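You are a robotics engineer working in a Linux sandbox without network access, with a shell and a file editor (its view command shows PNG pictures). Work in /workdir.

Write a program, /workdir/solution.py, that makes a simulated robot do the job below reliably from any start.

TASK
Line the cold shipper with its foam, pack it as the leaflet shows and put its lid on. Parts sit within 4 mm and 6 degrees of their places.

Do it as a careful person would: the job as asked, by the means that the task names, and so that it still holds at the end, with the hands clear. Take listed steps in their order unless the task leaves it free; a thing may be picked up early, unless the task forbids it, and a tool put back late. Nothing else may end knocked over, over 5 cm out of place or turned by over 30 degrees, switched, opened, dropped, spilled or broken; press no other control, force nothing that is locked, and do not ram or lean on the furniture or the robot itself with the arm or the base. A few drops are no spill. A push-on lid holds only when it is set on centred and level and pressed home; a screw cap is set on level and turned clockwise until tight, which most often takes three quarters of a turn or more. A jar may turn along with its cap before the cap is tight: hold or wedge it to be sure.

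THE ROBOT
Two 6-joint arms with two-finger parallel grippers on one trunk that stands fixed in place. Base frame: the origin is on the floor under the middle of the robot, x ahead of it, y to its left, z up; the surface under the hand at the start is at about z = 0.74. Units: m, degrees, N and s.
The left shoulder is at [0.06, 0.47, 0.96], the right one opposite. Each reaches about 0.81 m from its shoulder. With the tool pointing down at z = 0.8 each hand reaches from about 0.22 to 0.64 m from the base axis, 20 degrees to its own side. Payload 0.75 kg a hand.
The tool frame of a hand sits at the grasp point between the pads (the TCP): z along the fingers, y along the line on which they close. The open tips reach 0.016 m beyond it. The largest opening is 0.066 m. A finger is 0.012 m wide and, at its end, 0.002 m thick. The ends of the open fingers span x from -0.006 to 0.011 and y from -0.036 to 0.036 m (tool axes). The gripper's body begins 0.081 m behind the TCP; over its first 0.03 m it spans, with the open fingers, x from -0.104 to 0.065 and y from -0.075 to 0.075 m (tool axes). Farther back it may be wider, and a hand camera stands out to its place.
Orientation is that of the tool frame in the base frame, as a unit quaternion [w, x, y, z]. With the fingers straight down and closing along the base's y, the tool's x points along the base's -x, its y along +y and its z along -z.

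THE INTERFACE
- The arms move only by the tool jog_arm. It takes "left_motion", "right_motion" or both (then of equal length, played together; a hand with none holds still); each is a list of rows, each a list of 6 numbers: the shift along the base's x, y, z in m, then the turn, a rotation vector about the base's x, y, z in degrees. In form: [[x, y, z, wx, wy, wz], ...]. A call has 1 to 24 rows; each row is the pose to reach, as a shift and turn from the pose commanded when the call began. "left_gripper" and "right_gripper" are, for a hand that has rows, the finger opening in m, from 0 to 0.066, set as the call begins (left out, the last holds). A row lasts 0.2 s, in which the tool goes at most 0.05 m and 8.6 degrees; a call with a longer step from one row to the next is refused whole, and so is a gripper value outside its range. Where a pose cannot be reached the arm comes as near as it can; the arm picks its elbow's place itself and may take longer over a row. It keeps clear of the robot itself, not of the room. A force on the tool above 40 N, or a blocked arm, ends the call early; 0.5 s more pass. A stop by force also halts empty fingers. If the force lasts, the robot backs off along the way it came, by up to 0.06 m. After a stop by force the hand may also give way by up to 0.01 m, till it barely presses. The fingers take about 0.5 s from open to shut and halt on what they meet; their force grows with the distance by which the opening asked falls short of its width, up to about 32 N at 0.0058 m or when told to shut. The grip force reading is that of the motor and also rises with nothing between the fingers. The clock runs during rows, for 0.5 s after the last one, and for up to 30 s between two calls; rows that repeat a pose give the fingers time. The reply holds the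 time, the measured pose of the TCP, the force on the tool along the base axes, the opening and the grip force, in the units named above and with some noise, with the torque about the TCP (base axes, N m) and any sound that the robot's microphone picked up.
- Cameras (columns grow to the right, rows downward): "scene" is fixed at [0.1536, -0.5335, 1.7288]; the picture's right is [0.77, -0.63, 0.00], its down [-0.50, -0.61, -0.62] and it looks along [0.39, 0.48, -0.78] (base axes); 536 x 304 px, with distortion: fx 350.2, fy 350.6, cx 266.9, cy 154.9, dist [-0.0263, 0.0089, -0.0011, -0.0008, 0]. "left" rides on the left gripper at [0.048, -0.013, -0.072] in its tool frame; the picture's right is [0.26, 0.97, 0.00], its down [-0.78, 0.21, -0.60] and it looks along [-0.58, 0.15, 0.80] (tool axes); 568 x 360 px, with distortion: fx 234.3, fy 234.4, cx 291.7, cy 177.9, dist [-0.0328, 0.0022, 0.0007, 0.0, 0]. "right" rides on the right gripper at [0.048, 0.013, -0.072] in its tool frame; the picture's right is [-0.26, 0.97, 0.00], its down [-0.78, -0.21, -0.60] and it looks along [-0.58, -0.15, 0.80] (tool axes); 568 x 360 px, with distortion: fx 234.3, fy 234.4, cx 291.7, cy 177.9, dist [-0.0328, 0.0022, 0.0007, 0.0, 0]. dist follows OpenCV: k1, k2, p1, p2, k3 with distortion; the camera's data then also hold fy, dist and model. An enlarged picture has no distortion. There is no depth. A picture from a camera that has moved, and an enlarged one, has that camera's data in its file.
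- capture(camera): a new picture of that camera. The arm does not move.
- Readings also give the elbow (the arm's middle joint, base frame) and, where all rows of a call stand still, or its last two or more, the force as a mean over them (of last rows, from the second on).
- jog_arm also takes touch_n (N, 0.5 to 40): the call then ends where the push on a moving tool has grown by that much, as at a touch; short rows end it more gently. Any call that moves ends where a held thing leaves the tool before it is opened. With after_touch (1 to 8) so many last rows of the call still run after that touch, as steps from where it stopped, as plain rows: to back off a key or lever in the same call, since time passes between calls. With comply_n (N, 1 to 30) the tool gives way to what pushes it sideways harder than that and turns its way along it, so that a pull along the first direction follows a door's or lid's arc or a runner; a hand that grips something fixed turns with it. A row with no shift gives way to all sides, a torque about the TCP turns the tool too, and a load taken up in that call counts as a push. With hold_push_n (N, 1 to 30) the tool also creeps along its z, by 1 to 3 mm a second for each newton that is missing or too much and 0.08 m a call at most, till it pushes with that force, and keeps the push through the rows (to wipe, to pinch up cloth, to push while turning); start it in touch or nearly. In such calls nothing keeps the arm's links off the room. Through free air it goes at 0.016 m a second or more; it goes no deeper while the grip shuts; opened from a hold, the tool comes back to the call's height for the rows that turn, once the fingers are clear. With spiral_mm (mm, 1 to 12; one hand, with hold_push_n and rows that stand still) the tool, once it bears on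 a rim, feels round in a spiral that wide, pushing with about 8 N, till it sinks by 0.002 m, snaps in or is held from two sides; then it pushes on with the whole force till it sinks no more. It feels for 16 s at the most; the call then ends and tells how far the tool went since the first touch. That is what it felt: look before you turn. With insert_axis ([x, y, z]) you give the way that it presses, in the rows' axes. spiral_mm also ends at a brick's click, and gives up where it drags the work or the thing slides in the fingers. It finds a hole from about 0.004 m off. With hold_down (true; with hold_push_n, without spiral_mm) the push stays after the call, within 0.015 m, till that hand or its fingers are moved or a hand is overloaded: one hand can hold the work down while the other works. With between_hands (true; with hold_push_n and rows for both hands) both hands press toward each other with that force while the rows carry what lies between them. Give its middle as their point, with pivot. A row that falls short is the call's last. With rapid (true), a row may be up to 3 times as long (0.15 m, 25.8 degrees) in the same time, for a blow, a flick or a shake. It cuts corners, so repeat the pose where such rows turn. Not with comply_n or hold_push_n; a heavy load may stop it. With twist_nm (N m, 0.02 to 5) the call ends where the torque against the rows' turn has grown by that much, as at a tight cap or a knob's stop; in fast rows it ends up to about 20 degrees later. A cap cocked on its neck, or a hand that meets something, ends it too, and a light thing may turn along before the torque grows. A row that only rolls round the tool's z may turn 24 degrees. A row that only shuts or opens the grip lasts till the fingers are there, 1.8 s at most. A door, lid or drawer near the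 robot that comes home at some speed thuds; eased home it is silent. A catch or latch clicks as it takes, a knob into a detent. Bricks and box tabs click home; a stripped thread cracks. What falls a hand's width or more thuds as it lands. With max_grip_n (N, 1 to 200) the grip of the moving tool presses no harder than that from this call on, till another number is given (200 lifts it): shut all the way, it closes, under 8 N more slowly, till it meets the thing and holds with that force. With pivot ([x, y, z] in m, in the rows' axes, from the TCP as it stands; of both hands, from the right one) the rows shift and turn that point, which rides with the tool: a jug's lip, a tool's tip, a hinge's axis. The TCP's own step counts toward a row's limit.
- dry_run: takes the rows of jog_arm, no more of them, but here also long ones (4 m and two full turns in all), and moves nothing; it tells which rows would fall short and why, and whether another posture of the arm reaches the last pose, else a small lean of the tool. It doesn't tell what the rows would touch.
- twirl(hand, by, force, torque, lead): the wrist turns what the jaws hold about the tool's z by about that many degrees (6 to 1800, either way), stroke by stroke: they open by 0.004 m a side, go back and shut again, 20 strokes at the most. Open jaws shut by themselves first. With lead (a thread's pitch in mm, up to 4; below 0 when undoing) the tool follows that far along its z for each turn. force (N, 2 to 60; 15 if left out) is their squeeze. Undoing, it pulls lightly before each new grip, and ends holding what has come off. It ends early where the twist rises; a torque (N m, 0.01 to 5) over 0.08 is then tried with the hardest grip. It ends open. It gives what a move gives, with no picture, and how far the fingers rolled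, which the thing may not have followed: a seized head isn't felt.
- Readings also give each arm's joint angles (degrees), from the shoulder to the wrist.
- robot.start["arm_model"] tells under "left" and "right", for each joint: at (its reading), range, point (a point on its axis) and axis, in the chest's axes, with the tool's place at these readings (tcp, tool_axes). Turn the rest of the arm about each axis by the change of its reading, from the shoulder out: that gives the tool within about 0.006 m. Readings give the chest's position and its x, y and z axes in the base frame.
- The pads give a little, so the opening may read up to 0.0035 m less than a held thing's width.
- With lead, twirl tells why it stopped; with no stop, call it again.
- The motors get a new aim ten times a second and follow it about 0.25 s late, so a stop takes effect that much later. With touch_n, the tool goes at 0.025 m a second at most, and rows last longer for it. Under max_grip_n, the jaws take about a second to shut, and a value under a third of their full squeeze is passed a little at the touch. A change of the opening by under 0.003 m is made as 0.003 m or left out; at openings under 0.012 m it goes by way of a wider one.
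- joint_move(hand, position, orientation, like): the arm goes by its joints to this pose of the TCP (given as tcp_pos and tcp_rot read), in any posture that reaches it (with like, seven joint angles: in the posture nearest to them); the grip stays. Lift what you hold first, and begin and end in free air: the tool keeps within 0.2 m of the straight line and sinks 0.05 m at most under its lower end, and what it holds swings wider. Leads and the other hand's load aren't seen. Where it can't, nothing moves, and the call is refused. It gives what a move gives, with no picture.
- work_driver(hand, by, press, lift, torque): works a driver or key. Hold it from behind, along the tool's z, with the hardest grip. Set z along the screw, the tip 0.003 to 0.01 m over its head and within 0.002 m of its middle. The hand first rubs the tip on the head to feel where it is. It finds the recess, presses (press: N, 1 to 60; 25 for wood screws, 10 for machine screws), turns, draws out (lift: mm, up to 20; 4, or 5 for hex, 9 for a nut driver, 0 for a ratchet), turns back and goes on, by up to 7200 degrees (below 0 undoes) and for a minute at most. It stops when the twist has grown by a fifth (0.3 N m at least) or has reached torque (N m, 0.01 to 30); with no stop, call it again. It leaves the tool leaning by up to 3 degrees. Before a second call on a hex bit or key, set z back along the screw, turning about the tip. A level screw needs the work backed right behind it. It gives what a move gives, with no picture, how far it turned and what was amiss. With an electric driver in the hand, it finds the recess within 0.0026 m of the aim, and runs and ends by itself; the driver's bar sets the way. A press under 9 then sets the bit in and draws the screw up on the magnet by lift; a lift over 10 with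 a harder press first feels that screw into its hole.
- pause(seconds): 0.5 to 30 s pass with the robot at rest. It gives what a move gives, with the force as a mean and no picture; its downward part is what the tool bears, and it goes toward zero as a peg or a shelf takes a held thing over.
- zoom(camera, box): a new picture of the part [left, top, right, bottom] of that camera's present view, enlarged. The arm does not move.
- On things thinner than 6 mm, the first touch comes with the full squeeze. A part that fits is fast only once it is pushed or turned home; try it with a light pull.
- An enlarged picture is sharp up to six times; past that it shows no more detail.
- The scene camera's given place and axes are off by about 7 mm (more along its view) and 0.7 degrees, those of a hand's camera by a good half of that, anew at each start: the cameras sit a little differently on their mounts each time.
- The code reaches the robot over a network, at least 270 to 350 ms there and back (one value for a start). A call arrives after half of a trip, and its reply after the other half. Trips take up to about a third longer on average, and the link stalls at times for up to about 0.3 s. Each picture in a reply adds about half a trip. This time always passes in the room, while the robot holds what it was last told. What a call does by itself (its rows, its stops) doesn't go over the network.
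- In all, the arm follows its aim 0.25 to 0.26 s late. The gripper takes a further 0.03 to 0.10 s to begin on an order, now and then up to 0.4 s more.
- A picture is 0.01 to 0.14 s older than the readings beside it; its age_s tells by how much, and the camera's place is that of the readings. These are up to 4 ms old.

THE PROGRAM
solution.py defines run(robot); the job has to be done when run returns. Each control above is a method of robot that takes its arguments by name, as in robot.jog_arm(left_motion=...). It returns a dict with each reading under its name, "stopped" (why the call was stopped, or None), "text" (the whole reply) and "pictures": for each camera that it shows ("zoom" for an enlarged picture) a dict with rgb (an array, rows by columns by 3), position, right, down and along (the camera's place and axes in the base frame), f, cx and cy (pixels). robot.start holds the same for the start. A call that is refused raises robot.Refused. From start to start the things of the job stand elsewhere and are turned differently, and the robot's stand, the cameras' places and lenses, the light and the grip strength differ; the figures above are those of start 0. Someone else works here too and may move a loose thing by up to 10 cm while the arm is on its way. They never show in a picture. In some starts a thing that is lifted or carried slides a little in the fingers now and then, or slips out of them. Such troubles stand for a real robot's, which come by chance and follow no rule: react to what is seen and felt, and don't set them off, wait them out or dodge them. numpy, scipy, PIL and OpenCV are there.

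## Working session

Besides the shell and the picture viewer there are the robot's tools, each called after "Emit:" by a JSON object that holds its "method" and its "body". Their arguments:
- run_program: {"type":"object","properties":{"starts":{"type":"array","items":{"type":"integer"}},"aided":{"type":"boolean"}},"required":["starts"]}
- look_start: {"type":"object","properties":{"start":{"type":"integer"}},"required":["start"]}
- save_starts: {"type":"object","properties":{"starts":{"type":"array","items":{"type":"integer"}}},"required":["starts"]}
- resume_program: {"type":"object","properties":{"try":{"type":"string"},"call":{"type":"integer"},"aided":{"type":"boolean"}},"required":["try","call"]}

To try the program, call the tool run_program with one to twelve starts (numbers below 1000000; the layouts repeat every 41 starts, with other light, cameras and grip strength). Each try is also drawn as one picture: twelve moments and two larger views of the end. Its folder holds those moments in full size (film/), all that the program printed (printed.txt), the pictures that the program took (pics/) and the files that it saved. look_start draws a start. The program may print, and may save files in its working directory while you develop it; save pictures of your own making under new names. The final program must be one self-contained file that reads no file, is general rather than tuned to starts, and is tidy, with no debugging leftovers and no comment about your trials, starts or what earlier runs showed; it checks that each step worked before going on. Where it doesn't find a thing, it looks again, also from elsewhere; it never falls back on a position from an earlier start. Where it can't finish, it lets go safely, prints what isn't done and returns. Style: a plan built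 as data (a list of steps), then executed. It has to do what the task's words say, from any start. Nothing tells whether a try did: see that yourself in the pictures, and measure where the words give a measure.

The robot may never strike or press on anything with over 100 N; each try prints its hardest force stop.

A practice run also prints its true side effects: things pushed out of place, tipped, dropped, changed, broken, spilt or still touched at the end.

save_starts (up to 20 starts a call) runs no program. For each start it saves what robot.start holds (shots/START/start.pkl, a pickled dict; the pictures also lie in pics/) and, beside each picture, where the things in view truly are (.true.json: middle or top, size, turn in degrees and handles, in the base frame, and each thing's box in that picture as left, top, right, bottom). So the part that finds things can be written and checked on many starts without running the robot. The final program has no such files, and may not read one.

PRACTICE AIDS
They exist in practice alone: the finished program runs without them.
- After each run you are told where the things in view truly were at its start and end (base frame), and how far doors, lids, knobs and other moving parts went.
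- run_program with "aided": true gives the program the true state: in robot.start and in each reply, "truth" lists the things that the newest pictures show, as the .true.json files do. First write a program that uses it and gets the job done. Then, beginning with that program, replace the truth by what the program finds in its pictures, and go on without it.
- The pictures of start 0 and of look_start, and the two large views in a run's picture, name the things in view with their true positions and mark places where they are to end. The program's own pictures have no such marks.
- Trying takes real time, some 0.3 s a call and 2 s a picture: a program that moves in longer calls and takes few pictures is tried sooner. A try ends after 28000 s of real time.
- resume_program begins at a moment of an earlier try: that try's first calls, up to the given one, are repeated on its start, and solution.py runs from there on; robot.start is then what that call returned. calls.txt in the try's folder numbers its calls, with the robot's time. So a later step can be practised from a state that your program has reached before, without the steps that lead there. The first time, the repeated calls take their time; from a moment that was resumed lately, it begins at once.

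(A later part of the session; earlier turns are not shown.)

```bash
cd /workdir && wc -l src/*.py && cat src/k_choice.py
```

```text
   95 src/a_head.py
  130 src/b_arm.py
   83 src/c_shapes.py
   85 src/d_parts.py
   83 src/e_picture.py
  222 src/f_belief.py
  203 src/g_track.py
  104 src/h_search.py
  187 src/i_hand.py
  288 src/j_world.py
  225 src/k_choice.py
  291 src/l_job.py
 1996 total


# ---------------------------------------------------------------- choosing holds and spots

# `tool` is the hand's pose in the frame of the thing that it holds.
Hold = namedtuple("Hold", "hand grip tool cost key")
LEANS = np.array([0, 10, 20, 30, 40, 50, 62, 74]) * DEG
SLACK = {LONG: 0.055, SHORT: 0.055, PAD: 0.05}  # reach won by gripping foam at a slant
RISE = {LONG: 0.006, SHORT: 0.006, BRICK: 0.006}  # keeps slanting fingertips from going deeper
NEVER = 100.0
RELAY_COST = {PAD: 3, LONG: 40, SHORT: 40, BRICK: 3, JAR: 3, LID: 3}
SLIDE_COST = 2.5
ROOM = 26 * MM  # by how much the open fingers are wider than what they take or leave


def twins(kind):
    """The turns that leave a thing looking the same."""
    return np.array([flat(0, 0, turn, 0) for turn in kind.turns])


def posture(tool, T):
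    """Stoop of an arm's shoulder, and bend, twist and roll of its wrist, at some poses."""
    arm = T[..., :3, 3] - WRIST * T[..., :3, 2]
    stoop, elbow = tool.arm.stretch(arm)
    bearing = np.arctan2(arm[..., 1], arm[..., 0])
    level = (T[..., 0, 2] + 1j * T[..., 1, 2]) * np.exp(-1j * bearing)
    along = (T[..., 2, 2] + 1j * level.real) * np.exp(-1j * (stoop + elbow))
    roll = wrap(np.arctan2(-T[..., 0, 1], T[..., 1, 1]) - bearing)
    twist = np.arctan2(level.imag, along.imag)
    return stoop - tool.offsets[1], np.arccos(along.real), abs(twist), abs(roll)


def strain(holds, poses, lift, slack=0.0):
    """How awkward each hold (first axis) is for its arm, at and above each of some poses."""
    costs = []
    for hold in holds:
        T = inv(hold.hand.tool.parent.world()) @ poses @ hold.tool
        stoop, bend, twist, roll = posture(hold.hand.tool, T)
        length = np.linalg.norm(T[..., :3, 3] - WRIST * T[..., :3, 2] + (0, 0, lift), axis=-1)
        beyond = ((length > REACH - 2 * MM + slack) | (stoop > 67.5 * DEG) | (bend < 14 * DEG)
                  | (twist > 80 * DEG) | (roll > 150 * DEG))
        costs.append(excess(length, 0.53, 0.05) + excess(-length, -0.28, 0.04)
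                     + excess(stoop, 63 * DEG, 3 * DEG) + excess(roll, 50 * DEG, 55 * DEG)
                     + excess(abs(bend - 68 * DEG), 38 * DEG, 10 * DEG)
                     + excess(twist, 45 * DEG, 25 * DEG) + NEVER * beyond)
    return np.array(costs)


def crowding(holds, poses, obstacles, ground=TABLE):
    """How near each hold (first axis) brings the hand to obstacles, given as (kind, pose)."""
    fingers, body = hand_points(0)
    margin, costs = np.repeat([0, 4 * MM], [len(fingers), len(body)]), []
    for hold in holds:
        apart = np.sign(fingers) * (0, min(hold.grip.width + ROOM, OPEN) / 2, 0)
        points = apply(poses @ hold.tool, np.r_[fingers + apart, body])
        gap = points[..., 2] - ground
        for kind, T in obstacles:
            local = apply(inv(T), points)
            near = np.all(np.abs(local - kind.size * (0, 0, 0.5)) < kind.size / 2 + 0.013, -1)
            for solid in kind.solids if near.any() else ():
                gap[near] = np.minimum(gap[near], solid.gap(local[near]))
        gap = np.min(gap - margin, -1)
        costs.append(excess(-gap, -9 * MM, 4 * MM) + NEVER * (gap < -1 * MM))
    return np.array(costs)


def cheapest(holds, costs, count):
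    order = np.argsort(costs)[:count]
    return [holds[k] for k in order], costs[order]


class Chooser:
    """Weighs holds, and spots on the bench, by how easy they make the steps that are left."""

    def __init__(self, world):
        self.world, self.uses, self.visited = world, Counter(), [np.zeros(3)]

    def holds(self, thing, grips, hands):
        """All ways to hold a thing, and their costs, which grow each time that one is tried."""
        holds = []
        for hand, spot in product(hands, grips):
            for heading, lean in product(spot.headings, LEANS):
                key = thing, hand, id(spot), heading, lean
                point = spot.point + (0, 0, RISE.get(thing.kind, 0) * np.sin(lean))
                tool = tool_pose(point, heading, lean, spot.slant) @ pose(-PINCH)
                cost = spot.cost + (lean / (30 * DEG)) ** 2 + 0.3 * self.uses[key] ** 2
                holds.append(Hold(hand, spot, tool, cost, key))
        return holds, np.array([hold.cost for hold in holds])

    def obstacles(self, without):
        return [(thing.kind, thing.world()) for thing in self.world.things
                if thing.solids and thing not in without]

    def taking(self, thing, grips=None, ignored=()):
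        """Holds on a thing where it is, each turned to its best side, and their costs."""
        if hand := self.world.holder(thing):
            return [hand.hold], np.zeros(1)
        free = [hand for hand in self.world.hands if not hand.load]
        holds, cost = self.holds(thing, grips or thing.kind.grips, free)
        turns = np.eye(4)[None] if thing is self.world.shipper else twins(thing.kind)
        poses, slack = thing.world() @ turns, SLACK.get(thing.kind, 0)
        cost = (strain(holds, poses, 0.015, slack) + cost[:, None]
                + crowding(holds, poses, self.obstacles([thing, *ignored])))
        turned = zip(holds, turns[cost.argmin(1)])
        return [hold._replace(tool=turn @ hold.tool) for hold, turn in turned], cost.min(1)

    @staticmethod
    def placing(step, holds, shippers, slack=0.0):
        """Costs by hold, pose of the shipper and twin, of putting a step's part in."""
        seats = step.seat @ twins(step.kind)
        packed = [(SHIPPER, np.eye(4))] + [(s.kind, s.seat) for s in PLAN[:PLAN.index(step)]]
        return (strain(holds, shippers[:, None] @ seats, step.gates[0, 2] + 0.01, slack)
                + crowding(holds, seats, packed, ground=0)[:, None])

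    def ways(self, step, thing, shippers):
        """Costs, by pose of the shipper, of a step done in one go and done by way of the bench.

        A part can change hands only in the middle of the bench, so that has to be free for it."""
        holds, taking = self.taking(thing)
        later, relay = self.holds(thing, thing.kind.grips, self.world.hands)
        relay += taking.min() + RELAY_COST[thing.kind] * (1 + self.uses[thing]) ** 2
        change = np.outer([hold.hand is not holds[taking.argmin()].hand for hold in later],
                          excess(-abs(shippers[:, 1, 3]), -0.08, 0.025))
        return (np.min(self.placing(step, holds, shippers).min(2) + taking[:, None], 0),
                np.min(self.placing(step, later, shippers).min(2) + relay[:, None] + change, 0))

    def direct(self, step, thing):
        """The best hold to carry a part to its seat with."""
        holds, taking = self.taking(thing)
        placing = self.placing(step, holds, self.world.shipper.world()[None])
        return holds[np.argmin(taking + placing.min((1, 2)))]

    def seat(self, step, hold):
        """The seat of a step, turned the way that suits a hold best."""
        cost = self.placing(step, [hold], self.world.shipper.world()[None], slack=6 * MM)[0, 0]
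        if cost.min() >= NEVER:
            raise Trouble("the shipper is out of reach")
        return step.seat @ twins(step.kind)[cost.argmin()]

    def margins(self, thing, poses):
        """How far a thing at some poses is from the bench's edge, the things and all else."""
        length, width, _ = thing.kind.size / 2
        foot = grid(np.linspace(-length, length, 9), np.linspace(-width, width, 6), [0])
        points = apply(poses, foot)
        return [m.min(-1) for m in self.world.bench.margins(points, self.world.standing(thing))]

    def free_spots(self, thing):
        """Poses on the bench that have room for a thing, and their costs."""
        spots = np.array([flat(*spot) for spot in grid(
            np.arange(0.26, 0.62, 0.015), np.arange(-0.35, 0.5, 0.015),
            np.arange(0, 2 * np.pi / len(thing.kind.turns) - DEG, 30 * DEG))])
        edge, things, clutter = self.margins(thing, spots)
        cost = (excess(-edge, -0.025, 0.02) + excess(-things, -0.06, 0.025)
                + np.minimum(excess(-clutter, -0.04, 0.01), 30)
                + np.linalg.norm((spots - thing.world())[:, :2, 3], axis=1) / 0.3
                + excess(np.sum(cdist(spots[:, :3, 3], self.visited) < 0.04, 1), 1, 0.5))
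        free = (edge > -0.15 * thing.kind.size[1]) & (things > 0.015)
        return spots[free], cost[free]

    def relay(self, step, thing):
        """A hold and a free spot from where the part can then go in at one go."""
        spots, cost = self.free_spots(thing)
        spots = spots[:, None] @ twins(thing.kind)
        later, onward = self.holds(thing, thing.kind.grips, self.world.hands)
        onward += self.placing(step, later, self.world.shipper.world()[None]).min((1, 2))
        holds, taking = cheapest(*self.taking(thing), 30)
        later, onward = cheapest(later, onward, 60)
        down = strain(holds, spots, 0.015, slack=-8 * MM) + taking[:, None, None] + cost[:, None]
        up = strain(later, spots, 0.015, slack=-8 * MM) + onward[:, None, None]
        few = np.argsort(down.min((0, 2)) + np.minimum(up.min((0, 2)), 50))[:160:4]
        down = down[:, few] + crowding(holds, spots[few], self.obstacles([thing]))
        up = up[:, few] + crowding(later, spots[few], self.obstacles([thing]))
        cost = down + np.minimum(up.min((0, 2)), 50)[:, None]
        best, spot, twin = np.unravel_index(cost.argmin(), cost.shape)
        self.uses[thing] += 1
        if cost.min() >= (NEVER if self.world.holder(thing) else 50):
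            raise Trouble(f"there is no spot to set the {thing.name} down on")
        self.visited.append(spots[few[spot], twin, :3, 3])
        return holds[best], spots[few[spot], twin]

    def slide(self, thing, effort):
        """A hold and a spot to slide a thing to, or None if that does not pay.

        `effort` tells what the further work costs with the thing at each of some poses."""
        holds, taking = self.taking(thing, thing.kind.tugs)
        if taking.min() >= NEVER:
            return None
        here, steps = thing.world(), np.arange(-15, 16) * 0.015
        moves = grid(steps, steps, [0], [0], [0], np.arange(-6, 7) * 15 * DEG)
        least = np.minimum(np.ravel(self.margins(thing, here)) - 2 * MM, (-0.02, 0.012, 0.012))
        for share in 1, 0.25, 0.5, 0.75, 1:
            spots = np.array([moved(here, share * move) for move in moves])
            margins = np.array(self.margins(thing, spots))
            free = np.all(margins.T >= least, 1)
            moves, spots, (edge, things, clutter) = moves[free], spots[free], margins[:, free]
        *then, now = effort(np.r_[spots, [here]])
        cost = (SLIDE_COST + np.linalg.norm(moves * np.repeat([10, 1.2], 3), axis=1)
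                + excess(-edge, -0.01, 0.015) + excess(-np.minimum(things, clutter), -0.04, 0.015))
        cost = strain(holds, spots, 0.015) + taking[:, None] + cost
        few = np.argsort(cost.min(0) + then)[:12]
        cost = cost[:, few] + crowding(holds, spots[few], self.obstacles(thing.family()))
        total = np.where(cost < NEVER, cost + np.array(then)[few], np.inf)
        best, spot = np.unravel_index(total.argmin(), total.shape)
        return (thing, holds[best], spots[few[spot]]) if total.min() < now else None

    def shipper_slide(self, remaining):
        """A slide of the shipper that eases the remaining steps or frees the way to a part."""
        shipper, part = self.world.shipper, remaining[0][1]
        if part.parent is shipper:
            return None
        holds, taking = cheapest(*self.taking(part, ignored=shipper.family()), 3)
        bulk = [(member.kind, inv(shipper.world()) @ member.world()) for member in shipper.family()]

        def effort(spots):
            hindrance = crowding(holds, np.linalg.inv(spots) @ part.world(), bulk, ground=0)
            return np.min(hindrance.T + taking, 1) + sum(
                np.minimum(*self.ways(step, thing, spots)) for step, thing in remaining)

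        return self.slide(shipper, effort)

    def part_slide(self, thing):
        """A slide that brings a part on the bench near enough to be picked up."""
        holds, cost = self.holds(thing, thing.kind.grips, self.world.hands)
        return self.slide(thing, lambda spots: np.min(
            strain(holds, spots[:, None] @ twins(thing.kind), 0.015, -0.01).min(2).T + cost, 1))
```

```bash
cd /workdir && cat src/l_job.py
```

```text
# ---------------------------------------------------------------- the plan

class Step:
    """One part into its seat, given in the shipper's frame as x, y, z (mm) and a turn (degrees).

    `edges` are the heights over the seat at which the part's foot passes close by something;
    down to the last one it keeps `inward` millimetres away from the wall."""

    def __init__(self, title, kind, seat, edges, inward=0):
        *place, turn = seat
        self.title, self.kind = title, kind
        self.seat = pose(np.array(place) * MM, rot((0, 0, turn * DEG)))
        x, y = -inward * np.sign(place[:2])
        self.gates = MM * np.array([(x, y, edge) for edge in edges[:-1]] + [(0, 0, edges[-1])])


PLAN = [
    Step("lay the floor pad in", PAD, (0, 0, 4, 0), [78, 0]),
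    Step("stand the first long panel in", LONG, (0, 59.5, 16, 0), [66, 10], inward=4),
    Step("stand the second long panel in", LONG, (0, -59.5, 16, 0), [66, 10], inward=4),
    Step("stand the first short panel in", SHORT, (105.5, 0, 16, 90), [96, 10], inward=4),
    Step("stand the second short panel in", SHORT, (-105.5, 0, 16, 90), [96, 10], inward=4),
    Step("put the first ice brick in its slot", BRICK, (80, 0, 16, 90), [96, 10], inward=3),
    Step("put the second ice brick in its slot", BRICK, (-80, 0, 16, 90), [96, 10], inward=3),
    Step("put the first jar in its pocket", JAR, (36, 0, 16, 0), [96, 10]),
    Step("put the second jar in its pocket", JAR, (-36, 0, 16, 0), [96, 10]),
    Step("put the lid on", LID, (0, 0, 84, 0), [28, 0]),
]


# ---------------------------------------------------------------- doing the steps

ATTEMPTS = 8
TOLERANCE = np.array([4 * MM, 6 * DEG])
PROBES = 2.2 * MM * np.array([(0, 0, 0), (0, 0, 0), (1, 0, 0), (-1, 0, 0), (0, 1, 0), (0, -1, 0)])
SETTLING = spread((0.5, 0.1, 0.5), (0.3, 0.7, 0.3))
SLIDING = spread((5, 0.5, 6), (1.5, 8, 1.5))


class Job:
    """Works through the plan, checking each step and trying again where one did not work."""

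    def __init__(self, robot):
        self.world = World(robot)
        self.chooser = Chooser(self.world)
        self.done, self.tries = {}, Counter()

    def remaining(self):
        """The steps that are left, each with the part that it is to use."""
        world, pairs = self.world, []
        parts = [thing for thing in world.things if thing not in self.done.values()]

        def turn(thing):
            racked, lying = thing.parent is world.rack, thing.world()[2, 2] < 0.7
            away = round(abs(thing.middle() - world.shipper.middle()).sum(), 2)
            return not world.holder(thing), lying, racked, 0 if racked else away

        parts.sort(key=turn)
        for step in PLAN:
            if step not in self.done:
                pairs.append((step, next(thing for thing in parts if thing.kind is step.kind)))
                parts.remove(pairs[-1][1])
        return pairs

    def grasp(self, thing, hold, force=200):
        """Close a hand on a thing, having looked at it from close by."""
        world, hand, host = self.world, hold.hand, thing.parent or thing

        def aim(height=0.0):
            return raised(thing.world() @ hold.tool, height)

        def look(tolerance):
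            before = aim()
            world.locate(host, world.pictures(hand, host))
            if distance(before, aim()) > tolerance:
                raise Trouble(f"the {thing.name} has been moved")

        self.chooser.uses[hold.key] += 1
        depth = thing.points()[:, 2].max() - apply(aim(), hand.OUTLINE)[:, 2].min()
        world.travel(hand, aim(depth + 0.04), OPEN)
        look(0.025)
        world.review()
        hand.glide(aim(depth + 0.015), opening=hold.grip.width + ROOM)
        hand.settle(aim(depth + 5 * MM), 2 * MM)
        if hand.glide(aim(), free=False)[2] < -6 * MM:
            raise Trouble(f"the fingers did not get down around the {thing.name}")
        if not world.track(host, [world.capture(hand.camera)], NUDGE, quality=0.65):
            look(0.008)
        if np.linalg.norm(between(hand.tool.world(), aim())[:3]) > 2.5 * MM:
            hand.glide(aim(), free=False)
        hand.close(thing, hold, force)

    def lift(self, thing, hold):
        if hold.hand.load is not thing:
            self.grasp(thing, hold)
            hold.hand.glide(raised(hold.hand.tool.world(), 0.025))

    def check_load(self, hand, *pictures):
        """See how the load sits in the fingers; it may have slid."""
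        self.world.track(hand.load, pictures, SETTLING, SLIDING, about=hand.pinch())

    def release(self, hand, host=None):
        """Let go of the load where it is, in the shipper or on the bench, and rise clear of it."""
        thing = hand.load
        T = thing.world()
        if host:
            thing.put(inv(host.world()) @ T, spread(1.5, 1.5), host)
        else:
            thing.put(flat(*T[:2, 3], yaw_of(T)), on_bench(3, 2))
        hand.open()
        hand.glide(hand.above(hand.tool.world(), (host or thing).points()[:, 2].max() + 0.025))
        self.world.locate(host or thing, self.world.pictures(hand, host or thing))

    def slide(self, thing, hold, spot):
        hand = hold.hand
        self.grasp(thing, hold, force=15)
        try:
            self.world.make_room(hand, spot @ inv(thing.local))
            hand.glide(raised(spot @ inv(thing.local), 1 * MM), free=False)
        finally:
            self.release(hand)

    def relay(self, step, thing):
        """Stand a part on a free spot of the bench from where it can go in."""
        hold, spot = self.chooser.relay(step, thing)
        world, hand = self.world, hold.hand

        def aim(height):
            return raised(spot @ inv(thing.local), height)

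        self.lift(thing, hold)
        world.travel(hand, hand.above(aim(0.02), world.floor(hand, aim(0))))
        world.review()
        for height, pace in (0.02, hand.FAST), (-4 * MM, hand.CREEP):
            self.check_load(hand, world.capture(hand.camera))
            hand.glide(aim(height), pace, free=height > 0)
        self.release(hand)

    def insert(self, hand, step):
        """Lower the load into its seat past each edge, looking and feeling on the way."""
        world, thing, shipper = self.world, hand.load, self.world.shipper
        seat = self.chooser.seat(step, hand.hold)
        pad = self.done[PLAN[0]] if step.kind in (BRICK, JAR) else None

        def aim(gate, height):
            frame = pad.world() @ inv(self.nearest_seat(PLAN[0], pad)) if pad else shipper.world()
            return raised(frame @ pose(gate) @ seat @ inv(thing.local), height)

        def look():
            before, pictures = shipper.middle(), world.pictures(hand, shipper, thing)
            world.locate(shipper, pictures)
            if np.linalg.norm(shipper.middle() - before) > 0.02:
                raise Trouble("the shipper has been moved")
            self.check_load(hand, *pictures)

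        def line_up(gate):
            hand.glide(aim(gate, 7 * MM), free=False)
            for _ in range(3):
                before = aim(gate, 0)
                look()
                hand.settle(aim(gate, 4 * MM))
                if distance(before, aim(gate, 0)) < 2 * MM:
                    break

        def pass_edge(gate):
            """Whether the load goes down past an edge, at or right beside the expected place."""
            for probe in PROBES:
                line_up(gate + probe)
                depth = min(gate[2] + 3 * MM, 0.016)
                short = -hand.glide(aim(gate + probe, -depth), hand.CREEP, free=False)[2]
                if depth > gate[2]:
                    look()
                    short = between(aim(np.zeros(3), 0), hand.tool.world())[2] + 1.5 * MM
                if short < 5 * MM:
                    return True
            return False

        def centre():
            """Nudge a lid, which no pocket guides, till it lies in the middle."""
            for _ in range(4):
                off = between(hand.tool.world(), aim(np.zeros(3), 0))
                if np.hypot(*off[:2]) < 0.9 * MM:
                    break
                hand.glide(aim(np.zeros(3), 0), free=False)
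                look()

        world.travel(hand, aim(step.gates[0], 0.02))
        world.watch(hand.other, (shipper.world() @ seat)[:3, 3])
        look()
        if not all(pass_edge(gate) for gate in step.gates):
            raise Trouble(f"the {thing.name} catches on an edge")
        if step.kind is LID:
            centre()
        self.tries[step] += 1
        self.release(hand, shipper)

    @staticmethod
    def nearest_seat(step, thing):
        return min(step.seat @ twins(step.kind), key=lambda seat: distance(seat, thing.local))

    def misfit(self, step, thing):
        """How far a part in the shipper is from its place, and how far it is turned."""
        middle = pose(thing.kind.size * (0, 0, 0.5))
        off = between(self.nearest_seat(step, thing) @ middle, thing.local @ middle)
        return np.linalg.norm(off[:3]), np.linalg.norm(off[3:5] if step.kind is JAR else off[3:])

    def seated(self, step, thing):
        """Whether a part is well within the tolerance, or stays about within it once it was."""
        if thing.kind is not step.kind or thing.parent is not self.world.shipper:
            return False
        share = min((0.5 if step.kind is LID else 0.8) + 0.1 * self.tries[step], 1)
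        share = 1.4 if self.done.get(step) is thing else share
        return np.all(self.misfit(step, thing) < share * TOLERANCE)

    def advance(self):
        """Do the next thing that brings the first of the remaining steps nearer."""
        remaining = self.remaining()
        step, thing = remaining[0]
        if slide := self.chooser.shipper_slide(remaining):
            return self.slide(*slide)
        direct, relayed = np.ravel(self.chooser.ways(step, thing, self.world.shipper.world()[None]))
        if min(direct, relayed) >= NEVER and not self.world.holder(thing):
            if thing.parent is None and (slide := self.chooser.part_slide(thing)):
                return self.slide(*slide)
            raise Trouble(f"no hand can bring the {thing.name} to its seat")
        if direct >= min(relayed, NEVER):
            return self.relay(step, thing)
        hold = self.chooser.direct(step, thing)
        self.lift(thing, hold)
        return self.insert(hold.hand, step)

    def recover(self):
        """Open a hand that has missed or lost its load, and lift both hands clear."""
        for hand in self.world.hands:
            if hand.hold and not (hand.load and hand.grips()):
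                if hand.load:
                    hand.load.lose()
                hand.open()
            here = hand.tool.world()
            clear = hand.above(here, self.world.floor(hand, here))
            if distance(here, clear) > 3 * MM:
                hand.glide(clear)

    def take_stock(self):
        """Find what is missing, and note which steps are done as things now stand."""
        if not all(thing.solids for thing in self.world.things):
            self.world.survey()
        if not any(hand.load for hand in self.world.hands):
            self.done = {step: thing for step, thing in product(PLAN, self.world.things)
                         if self.seated(step, thing)}

    def work(self):
        """Go on till all steps are done or too many rounds have brought no progress."""
        troubled, most, rounds = False, 0, 0
        while len(self.done) < len(PLAN) and rounds < ATTEMPTS:
            try:
                if troubled:
                    self.recover()
                self.take_stock()
                if self.remaining():
                    self.advance()
                self.take_stock()
                troubled = False
            except Trouble as trouble:
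                print(f"trouble: {trouble}")
                troubled = True
            rounds = 0 if len(self.done) > most else rounds + 1
            most = max(most, len(self.done))

    def withdraw(self, hand):
        """Put down what a hand still holds and take it away from the work."""
        if hand.load:
            self.recover()
        for step, thing in self.remaining():
            if thing is hand.load:
                self.relay(step, thing)
        self.world.watch(hand, self.world.shipper.middle())


def run(robot):
    job = Job(robot)
    job.work()
    for hand in job.world.hands:
        try:
            job.withdraw(hand)
        except Trouble as trouble:
            print(f"trouble: {trouble}")
    for step in PLAN:
        print("done:" if step in job.done else "NOT done:", step.title)
```

```bash
cd /workdir && cat src/i_hand.py src/j_world.py
```

```text
# ---------------------------------------------------------------- moving a hand

def camera_pose(data):
    axes = Rotation.from_matrix(np.c_[data["right"], data["down"], data["along"]])
    return pose(data["position"], axes.as_matrix())


def hand_points(opening):
    """Points on the fingers, and points on the gripper's body, in the tool frame."""
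    def on_edges(solids):
        ends = np.concatenate([solid.body.ends for solid in solids])
        return np.unique(np.linspace(ends[:, 0], ends[:, 1], 4).reshape(-1, 3).round(5), axis=0)
    fingers = [on_edges(finger(side)) + (0, side * opening / 2, 0) for side in (-1, 1)]
    return np.concatenate(fingers), on_edges(GRIPPER)


class Hand:
    """Moves one hand through true poses."""

    FAST, CARRY, SLOW, CREEP = 0.022, 0.013, 0.008, 0.004  # metres a row
    OUTLINE = np.concatenate(hand_points(OPEN))

    def __init__(self, robot, belief, name):
        self.robot, self.name, self.other = robot, name, None
        self.arm = Arm(name, robot.start)
        self.lag, self.tool = Lag(self.arm), Tool(belief, self.arm)
        self.fingers = [Frame(belief, "finger", np.eye(4), spread(0, 0), self.tool, finger(side))
                        for side in (-1, 1)]
        mount = inv(self.arm.home) @ camera_pose(robot.start["pictures"][name])
        self.camera = Frame(belief, name, mount, spread(3, 0.4), self.tool)
        self.load = self.hold = None
        self.take_in(robot.start)

    def take_in(self, reply):
        self.reply = reply
        self.arm.read(reply)
        self.tool.follow()
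        for side, frame in zip((-1, 1), self.fingers):
            frame.put(pose((0, side * self.arm.width / 2, 0)), spread(0.15, 0.05), self.tool)

    def call(self, control, **arguments):
        try:
            reply = control(**arguments)
        except self.robot.Refused as refusal:
            raise Trouble(f"a move of the {self.name} hand was refused: {refusal}") from None
        self.take_in(reply)
        self.other.take_in(reply)
        return reply

    def anchor(self):
        """Command the present pose outright, so that relative moves have a known origin."""
        T = self.lag.neutral()
        *xyz, w = Rotation.from_matrix(T[:3, :3]).as_quat().tolist()
        self.arm.command = T
        self.call(self.robot.joint_move, hand=self.name, position=T[:3, 3].tolist(),
                  orientation=[w, *xyz], like=self.reply[self.name + "_joint angles"])

    def jog(self, commands, opening=None, **options):
        """Send commanded poses, in steps and calls of a size that the robot takes."""
        poses = [self.arm.command]
        for T in commands:
            last, step = poses[-1], between(poses[-1], T)
            count = 1 + int(max(np.linalg.norm(step[:3]) / 0.048, np.linalg.norm(step[3:]) / 0.14))
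            poses += [moved(last, step * (k + 1) / count) for k in range(count)]
        if opening is not None:
            options[self.name + "_gripper"] = float(np.clip(opening, 0, OPEN))
        for part in np.array_split(poses[1:], (len(poses) + 22) // 24):
            rows = [between(self.arm.command, T) / np.repeat([1, DEG], 3) for T in part]
            options[self.name + "_motion"] = np.array(rows).tolist()
            reply = self.call(self.robot.jog_arm, **options)
            self.arm.command = part[-1]
            short = "out of reach" in reply["text"] or distance(part[-1], self.arm.reading) > 0.06
            if reply["stopped"] or short:
                self.anchor()
                raise Trouble(reply["stopped"] or f"the {self.name} hand fell short")
            if self.load and not self.grips():
                raise Trouble(f"the {self.load.name} has left the fingers")

    def within_reach(self, T):
        """The pose, leant towards the shoulder by as little as the arm's length asks for."""
        to = (self.tool.parent.world() - T)[:3, 3]
        far = np.linalg.norm(to)
        most = np.arccos(np.clip((WRIST ** 2 + far ** 2 - REACH ** 2) / (2 * WRIST * far), -1, 1))
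        lean = max(np.arccos(-T[:3, 2] @ to / far) - most, 0)
        return moved(T, np.r_[0, 0, 0, lean * unit(np.cross(to, T[:3, 2]))])

    def joints(self, T, near=None):
        q = self.tool.solve(self.within_reach(T), near)
        if q is None:
            raise Trouble(f"the {self.name} hand cannot reach {T[:3, 3].round(3)}")
        return q

    def line(self, T, pace):
        """Joint angles along the straight way to a pose, with a gentle start and end."""
        here, first, last = self.tool.world(), self.arm.q, self.joints(T)
        change = self.tool.at(last) @ inv(here)
        way = last - first
        rough = np.sign(self.arm.axes[0, 2]) * (way[0] - way[5])
        turn = rough + wrap(yaw_of(change) - rough)
        tilt = rotvec(rot((0, 0, -turn)) @ change[:3, :3])
        shift = T[:3, 3] - here[:3, 3]
        size = max(np.linalg.norm(shift), 0.25 * max(np.abs(way).max(), abs(turn)))
        shares = np.linspace(0, 1, 3 + int(size / pace))[1:]
        return [self.joints(pose(here[:3, 3] + t * shift,
                                 rot((0, 0, t * turn)) @ rot(t * tilt) @ here[:3, :3]),
                            first + t * way)
                for t in shares ** 2 * (3 - 2 * shares)]

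    def glide(self, T, pace=SLOW, opening=None, free=True):
        """Go straight to a pose; return the step that is still missing."""
        self.lag.rest = self.arm.q
        self.jog([self.lag.lead(q) for q in self.line(T, pace)], opening)
        miss = between(self.tool.world(), self.within_reach(T))
        if free and np.linalg.norm(miss[:3]) > 0.012:
            self.anchor()
            raise Trouble(f"the {self.name} hand was held back")
        if free:
            self.lag.learn(miss)
        return miss

    def settle(self, T, tolerance=1.2 * MM):
        """Go to a pose through free air and correct what friction leaves over."""
        for _ in range(4):
            miss = self.glide(T)
            if np.linalg.norm(miss * [1, 1, 0.5, 0.1, 0.1, 0.1]) < tolerance:
                break

    def outline(self):
        """Points of the hand and its load, in the tool frame."""
        if self.load is None:
            return self.OUTLINE
        return np.r_[self.OUTLINE, apply(inv(self.tool.world()), self.load.points())]

    def above(self, T, floor):
        """The pose, raised till the hand and its load are above some height."""
        for _ in range(3):
            T = raised(T, max(0, floor - apply(self.within_reach(T), self.outline())[:, 2].min()))
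        return T

    def travel(self, T, floor, opening=None):
        """Go up, across at no less than some height, and down to a pose."""
        here = self.tool.world()
        start, end = self.above(here, floor), self.above(T, floor)
        if start[2, 3] > here[2, 3] + 5 * MM:
            self.glide(start, self.FAST)
        self.glide(end, self.CARRY if self.load else self.FAST, opening)
        if end[2, 3] > T[2, 3] + 5 * MM:
            self.glide(T, self.FAST)

    def pinch(self):
        """The pose of the place between the fingertips, in the frame of the load."""
        return inv(self.load.local) @ pose(PINCH)

    def grips(self):
        """Whether the fingers stand as far apart as they should in their hold."""
        return 0.3 * self.hold.grip.width < self.arm.width < self.hold.grip.width + 4 * MM

    def close(self, thing, hold, force):
        """Grip a thing; the fingers centre it and turn its faces flat against themselves."""
        self.hold, local = hold, inv(self.tool.world()) @ thing.world()
        self.jog([self.arm.command] * 2, 0, max_grip_n=force)
        if not self.grips():
            thing.lose()
            raise Trouble(f"the fingers did not close on the {thing.name}")
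        face, up = (local @ hold.tool)[:3, 1], local[:3, 2]
        turn = np.cross(face, (0, 1, 0)) if hold.grip.plane else np.cross(up, unit(up * (1, 0, 1)))
        point = apply(local @ hold.tool, PINCH)
        local = pose(point * (1, 0, 1), rot(turn)) @ pose(-point) @ local
        self.load, thing.local = thing, local
        self.bear(thing.kind.weight)
        squashed = thing.kind.soft_axis is not None
        doubt = spread((1, 0.4, 1.2), (1, 1.5, 1), 0.08 * squashed)
        thing.put(local, doubt, self.tool, self.pinch())
        thing.squash = squashed * min(self.arm.width / hold.grip.width - 1, 0)

    def open(self):
        """Stop pressing and open the fingers."""
        opening, self.load, self.hold = self.hold.grip.width + ROOM, None, None
        self.bear(0)
        self.jog([self.lag.neutral()] * 3, opening)

    def bear(self, weight):
        """A change of load bends the arm a little."""
        self.tool.blur(Tool.WOBBLE * min(abs(weight - self.lag.load), 1.5))
        self.lag.load = weight


# ---------------------------------------------------------------- looking at the bench

WORK_AREA = (0.22, 0.86), (-0.56, 0.58)
NUDGE = on_bench(1.5, 0.7)
SHOVE = on_bench(12, 6)
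ANYWHERE = on_bench(30, 10)
IN_PLACE = spread((0.6, 0.6, 0.2), (0.5, 0.1, 0.4))
ASKEW = spread((3, 3, 4), (8, 3, 2))
ELBOW_ROOM = 0.21
DRIFT = spread(0.3, 0.015)


class World:
    """The hands, the cameras and the things, and the looking that keeps track of them."""

    def __init__(self, robot):
        self.robot, self.belief, self.bench = robot, Belief(), Bench()
        self.hands = left, right = [Hand(robot, self.belief, name) for name in HANDS]
        left.other, right.other = right, left
        self.scene = Frame(self.belief, "scene", camera_pose(robot.start["pictures"]["scene"]),
                           spread((6, 6, 10), 0.6))
        self.lenses = {camera: Picture(robot.start["pictures"][camera.name], camera)
                       for camera in (self.scene, left.camera, right.camera)}
        kinds = SHIPPER, RACK, PAD, LID, BRICK, BRICK, JAR, JAR, LONG, LONG, SHORT, SHORT
        self.things = [Thing(self.belief, kind.name, kind) for kind in kinds]
        self.shipper, self.rack = self.things[:2]
        for thing, (_, slot) in zip(self.things[-4:], RACK_SLOTS):
            thing.put(slot, IN_PLACE, self.rack)

    def standing(self, without=None):
        """The things that are known to stand on the bench."""
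        return [thing for thing in self.things
                if thing.solids and thing.parent is None and thing is not without]

    def holder(self, thing):
        return next((hand for hand in self.hands if hand.load is thing), None)

    def capture(self, camera):
        picture = Picture(self.robot.capture(camera=camera.name)["pictures"][camera.name], camera)
        self.scene.blur(DRIFT)
        for hand in self.hands:
            hand.tool.blur(DRIFT / 2)
            if hand.camera is camera and hand.load is None:
                fit = Fit(self.belief, hand.fingers, [picture])
                if fit.good():
                    fit.accept()
        return picture

    def zoom(self, camera, *things, margin=0.03):
        """An enlarged picture of some things, in a list that is empty if they are out of view."""
        lens, points = self.lenses[camera], np.concatenate([thing.points() for thing in things])
        pixels = lens.project(points)
        room = margin * lens.f[0] / np.linalg.norm(points.mean(0) - camera.world()[:3, 3])
        low, high = np.clip([pixels.min(0) - room, pixels.max(0) + room], 0, lens.size).astype(int)
        if np.min(high - low) < 16:
            return []
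        reply = self.robot.zoom(camera=camera.name, box=[*low.tolist(), *high.tolist()])
        return [Picture(reply["pictures"]["zoom"], camera)]

    def track(self, thing, pictures, *doubts, about=None, quality=0.55):
        """Fit a thing to pictures, with each added doubt in turn till it fits well."""
        cov, best, about = self.belief.cov, None, thing.level() if about is None else about
        for doubt in doubts or [spread(0, 0)]:
            self.belief.cov = cov.copy()
            thing.blur(doubt * (thing is not self.rack), about)
            fit = Fit(self.belief, thing.family(), pictures)
            if fit.good(quality) and (best is None or fit.quality > best[0].quality + 0.08):
                best = fit, self.belief.cov
            if fit.good(0.8):
                break
        self.belief.cov = best[1] if best else cov
        if best:
            best[0].accept()
        return best and best[0]

    def overlaps(self, thing):
        """Whether the middle of a thing lies where another one stands."""
        for other in self.standing(thing):
            hull = cv2.convexHull(other.points()[:, :2].astype(np.float32))
            if cv2.pointPolygonTest(hull, thing.middle()[:2].tolist(), True) > -5 * MM:
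                return True
        return False

    def search(self, thing, picture, rests, region=WORK_AREA):
        """The likeliest pose of a thing in a picture with a closer picture of it, or None."""
        found = [find for rest in rests for find in self.finds(thing, picture, rest, region)]
        return max(found, key=lambda find: find[0])[1:] if found else None

    def finds(self, thing, picture, rest, region):
        """Poses that colours hint at and edges confirm. The belief stays as it was."""
        belief, heading, found = self.belief, yaw_of(thing.world()), []
        saved = thing.local, thing.parent, belief.cov.copy(), bool(thing.solids)
        thing.put(thing.local, ANYWHERE, about=inv(rest))
        thing.show()
        poses, spots = likely_poses(thing, picture, region, rest, heading), 0
        while poses and spots < 4 and not found:
            near = [np.linalg.norm(T[:3, 3] - poses[0][:3, 3]) < 0.035 for T in poses]
            tries, poses = ([T for T, n in zip(poses, near) if n == side] for side in (True, False))
            thing.local = tries[0]
            if self.overlaps(thing) or likeness(thing, picture) < 0.2:
                continue
            spots += 1
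            closer = self.zoom(picture.camera, thing, margin=0.04)
            for thing.local in tries[:3]:
                fit = Fit(belief, thing.family(), closer, within=0.008)
                belief.trial = fit.trial
                if fit.good(0.66) and likeness(thing, picture) > 0.35 and not self.overlaps(thing):
                    found.append((fit.quality, thing.world(), closer))
                belief.trial = np.zeros(len(fit.trial))
                if found and fit.quality > 0.9:
                    break
        thing.local, thing.parent, belief.cov, known = saved
        thing.show(known)
        return found

    def search_places(self, thing, picture):
        """Look whether a lost part stands in a place of its kind in the shipper or the rack."""
        places = [(self.shipper, step.seat) for step in PLAN if step.kind is thing.kind]
        places += [(self.rack, slot) for kind, slot in RACK_SLOTS if kind is thing.kind]
        for host, place in places if thing.lost else ():
            others = [part.local for part in host.family() if part.kind is thing.kind]
            if not host.solids or any(np.abs(T - place)[:2, 3].max() < 0.02 for T in others):
                continue
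            thing.put(place, IN_PLACE, host)
            thing.show()
            if likeness(thing, picture) > 0.2 and self.in_view(picture.camera, thing) > 0.25:
                closer = self.zoom(picture.camera, host)
                if self.track(thing, closer, IN_PLACE, ASKEW, about=np.eye(4), quality=0.75):
                    return True
            thing.lose()
        return False

    def adopt(self, thing, T, pictures):
        """Believe that a thing stands where a search has found it."""
        thing.put(T, spread(0, 0))
        thing.blur(ANYWHERE, thing.level())
        thing.show()
        fit = Fit(self.belief, thing.family(), pictures, within=0)
        if fit.good():
            fit.accept()

    def floor(self, hand, T):
        """The height that a hand and its load have to keep on their way to a pose."""
        way = np.linspace(hand.tool.world()[:2, 3], T[:2, 3], 20)
        low = apply(T, hand.outline()) - T[:3, 3]
        sweep = np.linalg.norm(low[low[:, 2] < 0.11, :2], axis=1).max()
        tops = [TABLE + (0.04 if all(thing.solids for thing in self.things) else 0.12)]
        for thing in self.standing(hand.load):
            if np.linalg.norm(way - thing.middle()[:2], axis=1).min() < thing.radius() + sweep:
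                tops.append(thing.points()[:, 2].max())
        return max(tops) + 0.022

    def travel(self, hand, T, opening=None):
        """Take a hand to a pose over the things, with the other hand out of its way."""
        self.make_room(hand, T)
        hand.travel(T, self.floor(hand, T), opening)

    def make_room(self, hand, T):
        """See to it that the other hand is clear of a hand's way to a pose."""
        way = hand.tool.sweep(hand.joints(T))
        if cdist(way, hand.other.tool.sweep(hand.other.arm.q)).min() < ELBOW_ROOM - 0.02:
            self.watch(hand.other, T[:3, 3], way)

    def watch(self, hand, point, way=None):
        """Hold a hand with its camera facing a point, clear of the other arm and of its way."""
        shoulder, here = hand.arm.shoulder[:2], hand.tool.world()
        other = hand.other.tool.sweep(hand.other.arm.q)
        least = min(0.13, cdist(hand.tool.sweep(hand.arm.q), other).min() - 0.01)
        posts = grid(np.arange(0.25, 0.5, 0.04), shoulder[1] + np.arange(-0.52, 0.53, 0.04))
        out, sight = posts - shoulder, point[:2] - posts
        radius, away = np.linalg.norm([out, sight], axis=2)
        cost = (((away - 0.3) / 0.05) ** 2 + excess(np.abs(radius - 0.42), 0.1, 0.04)
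                - np.sum(unit(out) * unit(sight), 1) + 3 * np.hypot(*(posts - here[:2, 3]).T))
        for k in np.argsort(cost):
            T = tool_pose((*posts[k], 1.0), np.arctan2(*sight[k, ::-1]), 15 * DEG)
            q = hand.tool.solve(T)
            if q is None or cdist(hand.tool.sweep(q), other).min() < least:
                continue
            there = np.r_[hand.tool.balls(q), [T[:3, 3]]]
            if cdist(there, other if way is None else way).min() > ELBOW_ROOM:
                if distance(here, T) > 0.05:
                    hand.travel(T, self.floor(hand, T), None if hand.load else OPEN)
                return
        raise Trouble(f"the {hand.name} hand cannot get out of the way")

    def views(self):
        """Pictures of the whole bench: by the scene camera, then by the hands from all over."""
        for hand in self.hands:
            side = np.sign(hand.arm.shoulder[1])
            hand.anchor()
            hand.travel(tool_pose((0.24, side * 0.7, 1.02), side * 50 * DEG), TABLE + 0.2)
        yield self.capture(self.scene)
        for x, y, heading in (0.3, 0.2, -15), (0.28, 0.38, 0), (0.45, 0.36, -70), (0.45, 0.16, 40):
            for hand in self.hands:
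                side = np.sign(hand.arm.shoulder[1])
                hand.travel(tool_pose((x, side * y, 1.05), side * heading * DEG), TABLE + 0.2)
                yield self.capture(hand.camera)

    def survey(self):
        """Find every thing whose place is unknown, and map the bench.

        What was lost may lie on its side, so it has to be seen from two places."""
        unsure = set()
        for count, picture in enumerate(self.views()):
            for thing in self.standing():
                if self.track(thing, [picture], quality=0.7):
                    unsure.discard(thing)
                elif thing in unsure and self.refutes(picture, thing):
                    thing.lose()
            absent = set()
            for thing in self.things:
                if thing.solids or thing.parent or thing.kind in absent:
                    continue
                if self.search_places(thing, picture):
                    unsure.discard(thing)
                elif found := self.search(thing, picture, thing.kind.rests[:1 + thing.lost]):
                    self.adopt(thing, *found)
                    unsure |= {thing} if thing.lost else set()
                else:
                    absent.add(thing.kind)
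            missing = sorted({thing.name for thing in self.things if not thing.solids})
            self.bench.add(picture, not missing)
            if not missing and not unsure and count >= 2:
                break
        if missing:
            raise Trouble("not found: " + ", ".join(missing))

    def refutes(self, picture, thing):
        """Whether a picture should show a thing well and does not."""
        return (self.in_view(picture.camera, thing) > 0.5
                and Fit(self.belief, thing.family(), [picture]).quality < 0.5)

    def review(self):
        """Check that the things on the bench still stand where they did."""
        pictures = [self.capture(camera) for camera in self.lenses]
        for thing in self.standing(self.rack):
            before = thing.middle()
            if not self.track(thing, pictures, NUDGE, SHOVE, quality=0.72):
                if any(self.refutes(picture, thing) for picture in pictures):
                    thing.lose()
            if not thing.solids or np.linalg.norm(thing.middle() - before) > 0.015:
                raise Trouble(f"the {thing.name} has been moved")

    def in_view(self, camera, thing, *ignored):
        """The share of a thing that a camera should see, were some others not in the way."""
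        eye, lens = camera.world()[:3, 3], self.lenses[camera]
        points, _, seen = sketch(thing, eye, [f for f in self.belief.frames if f not in ignored])
        whole = sketch(thing, eye, thing.family())[2]
        return np.sum(lens.contains(lens.project(points[seen > 0]))) / max(np.sum(whole > 0), 1)

    def pictures(self, hand, thing, *more):
        """What a hand's own camera shows, and what the other cameras see of some things."""
        cameras = [camera for camera in (self.scene, hand.other.camera)
                   if self.in_view(camera, thing, *more) > 0.4]
        if not cameras:
            self.watch(hand.other, thing.middle())
        return [self.capture(hand.camera)] + [picture for camera in cameras or [hand.other.camera]
                                              for picture in self.zoom(camera, thing, *more)]

    def locate(self, thing, pictures):
        """Update a standing thing from pictures, and search around if it is not in its place."""
        if fit := self.track(thing, pictures, NUDGE, SHOVE, quality=0.72):
            return self.recount(fit, pictures)
        region = [(middle - 0.14, middle + 0.14) for middle in thing.middle()[:2]]
        rest = min(thing.kind.rests, key=lambda rest: abs(rest - thing.world())[2, 2])
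        for camera in [self.scene] + [hand.camera for hand in self.hands]:
            if found := self.search(thing, self.capture(camera), [rest], region):
                if distance(found[0], thing.world()) > 0.012:
                    self.adopt(thing, *found)
                pictures = pictures + found[1]
                fit = self.track(thing, pictures, NUDGE, SHOVE, quality=0.45)
                return fit and self.recount(fit, pictures)
        fit = self.track(thing, pictures, NUDGE) or Fit(self.belief, thing.family(), pictures)
        if not fit.good() and (thing in fit.unseen or not fit.unseen):
            thing.lose()
            raise Trouble(f"the {thing.name} is not where it was")
        return self.recount(fit, pictures)

    def recount(self, fit, pictures):
        """Check that all the parts in the shipper or the rack are still there."""
        for part in fit.unseen:
            if not part.parent or max(self.in_view(p.camera, part) for p in pictures) < 0.3:
                continue
            if not self.track(part, pictures, ASKEW, about=np.eye(4), quality=0.7):
                part.lose()
                raise Trouble(f"the {part.name} is not where it was")
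```

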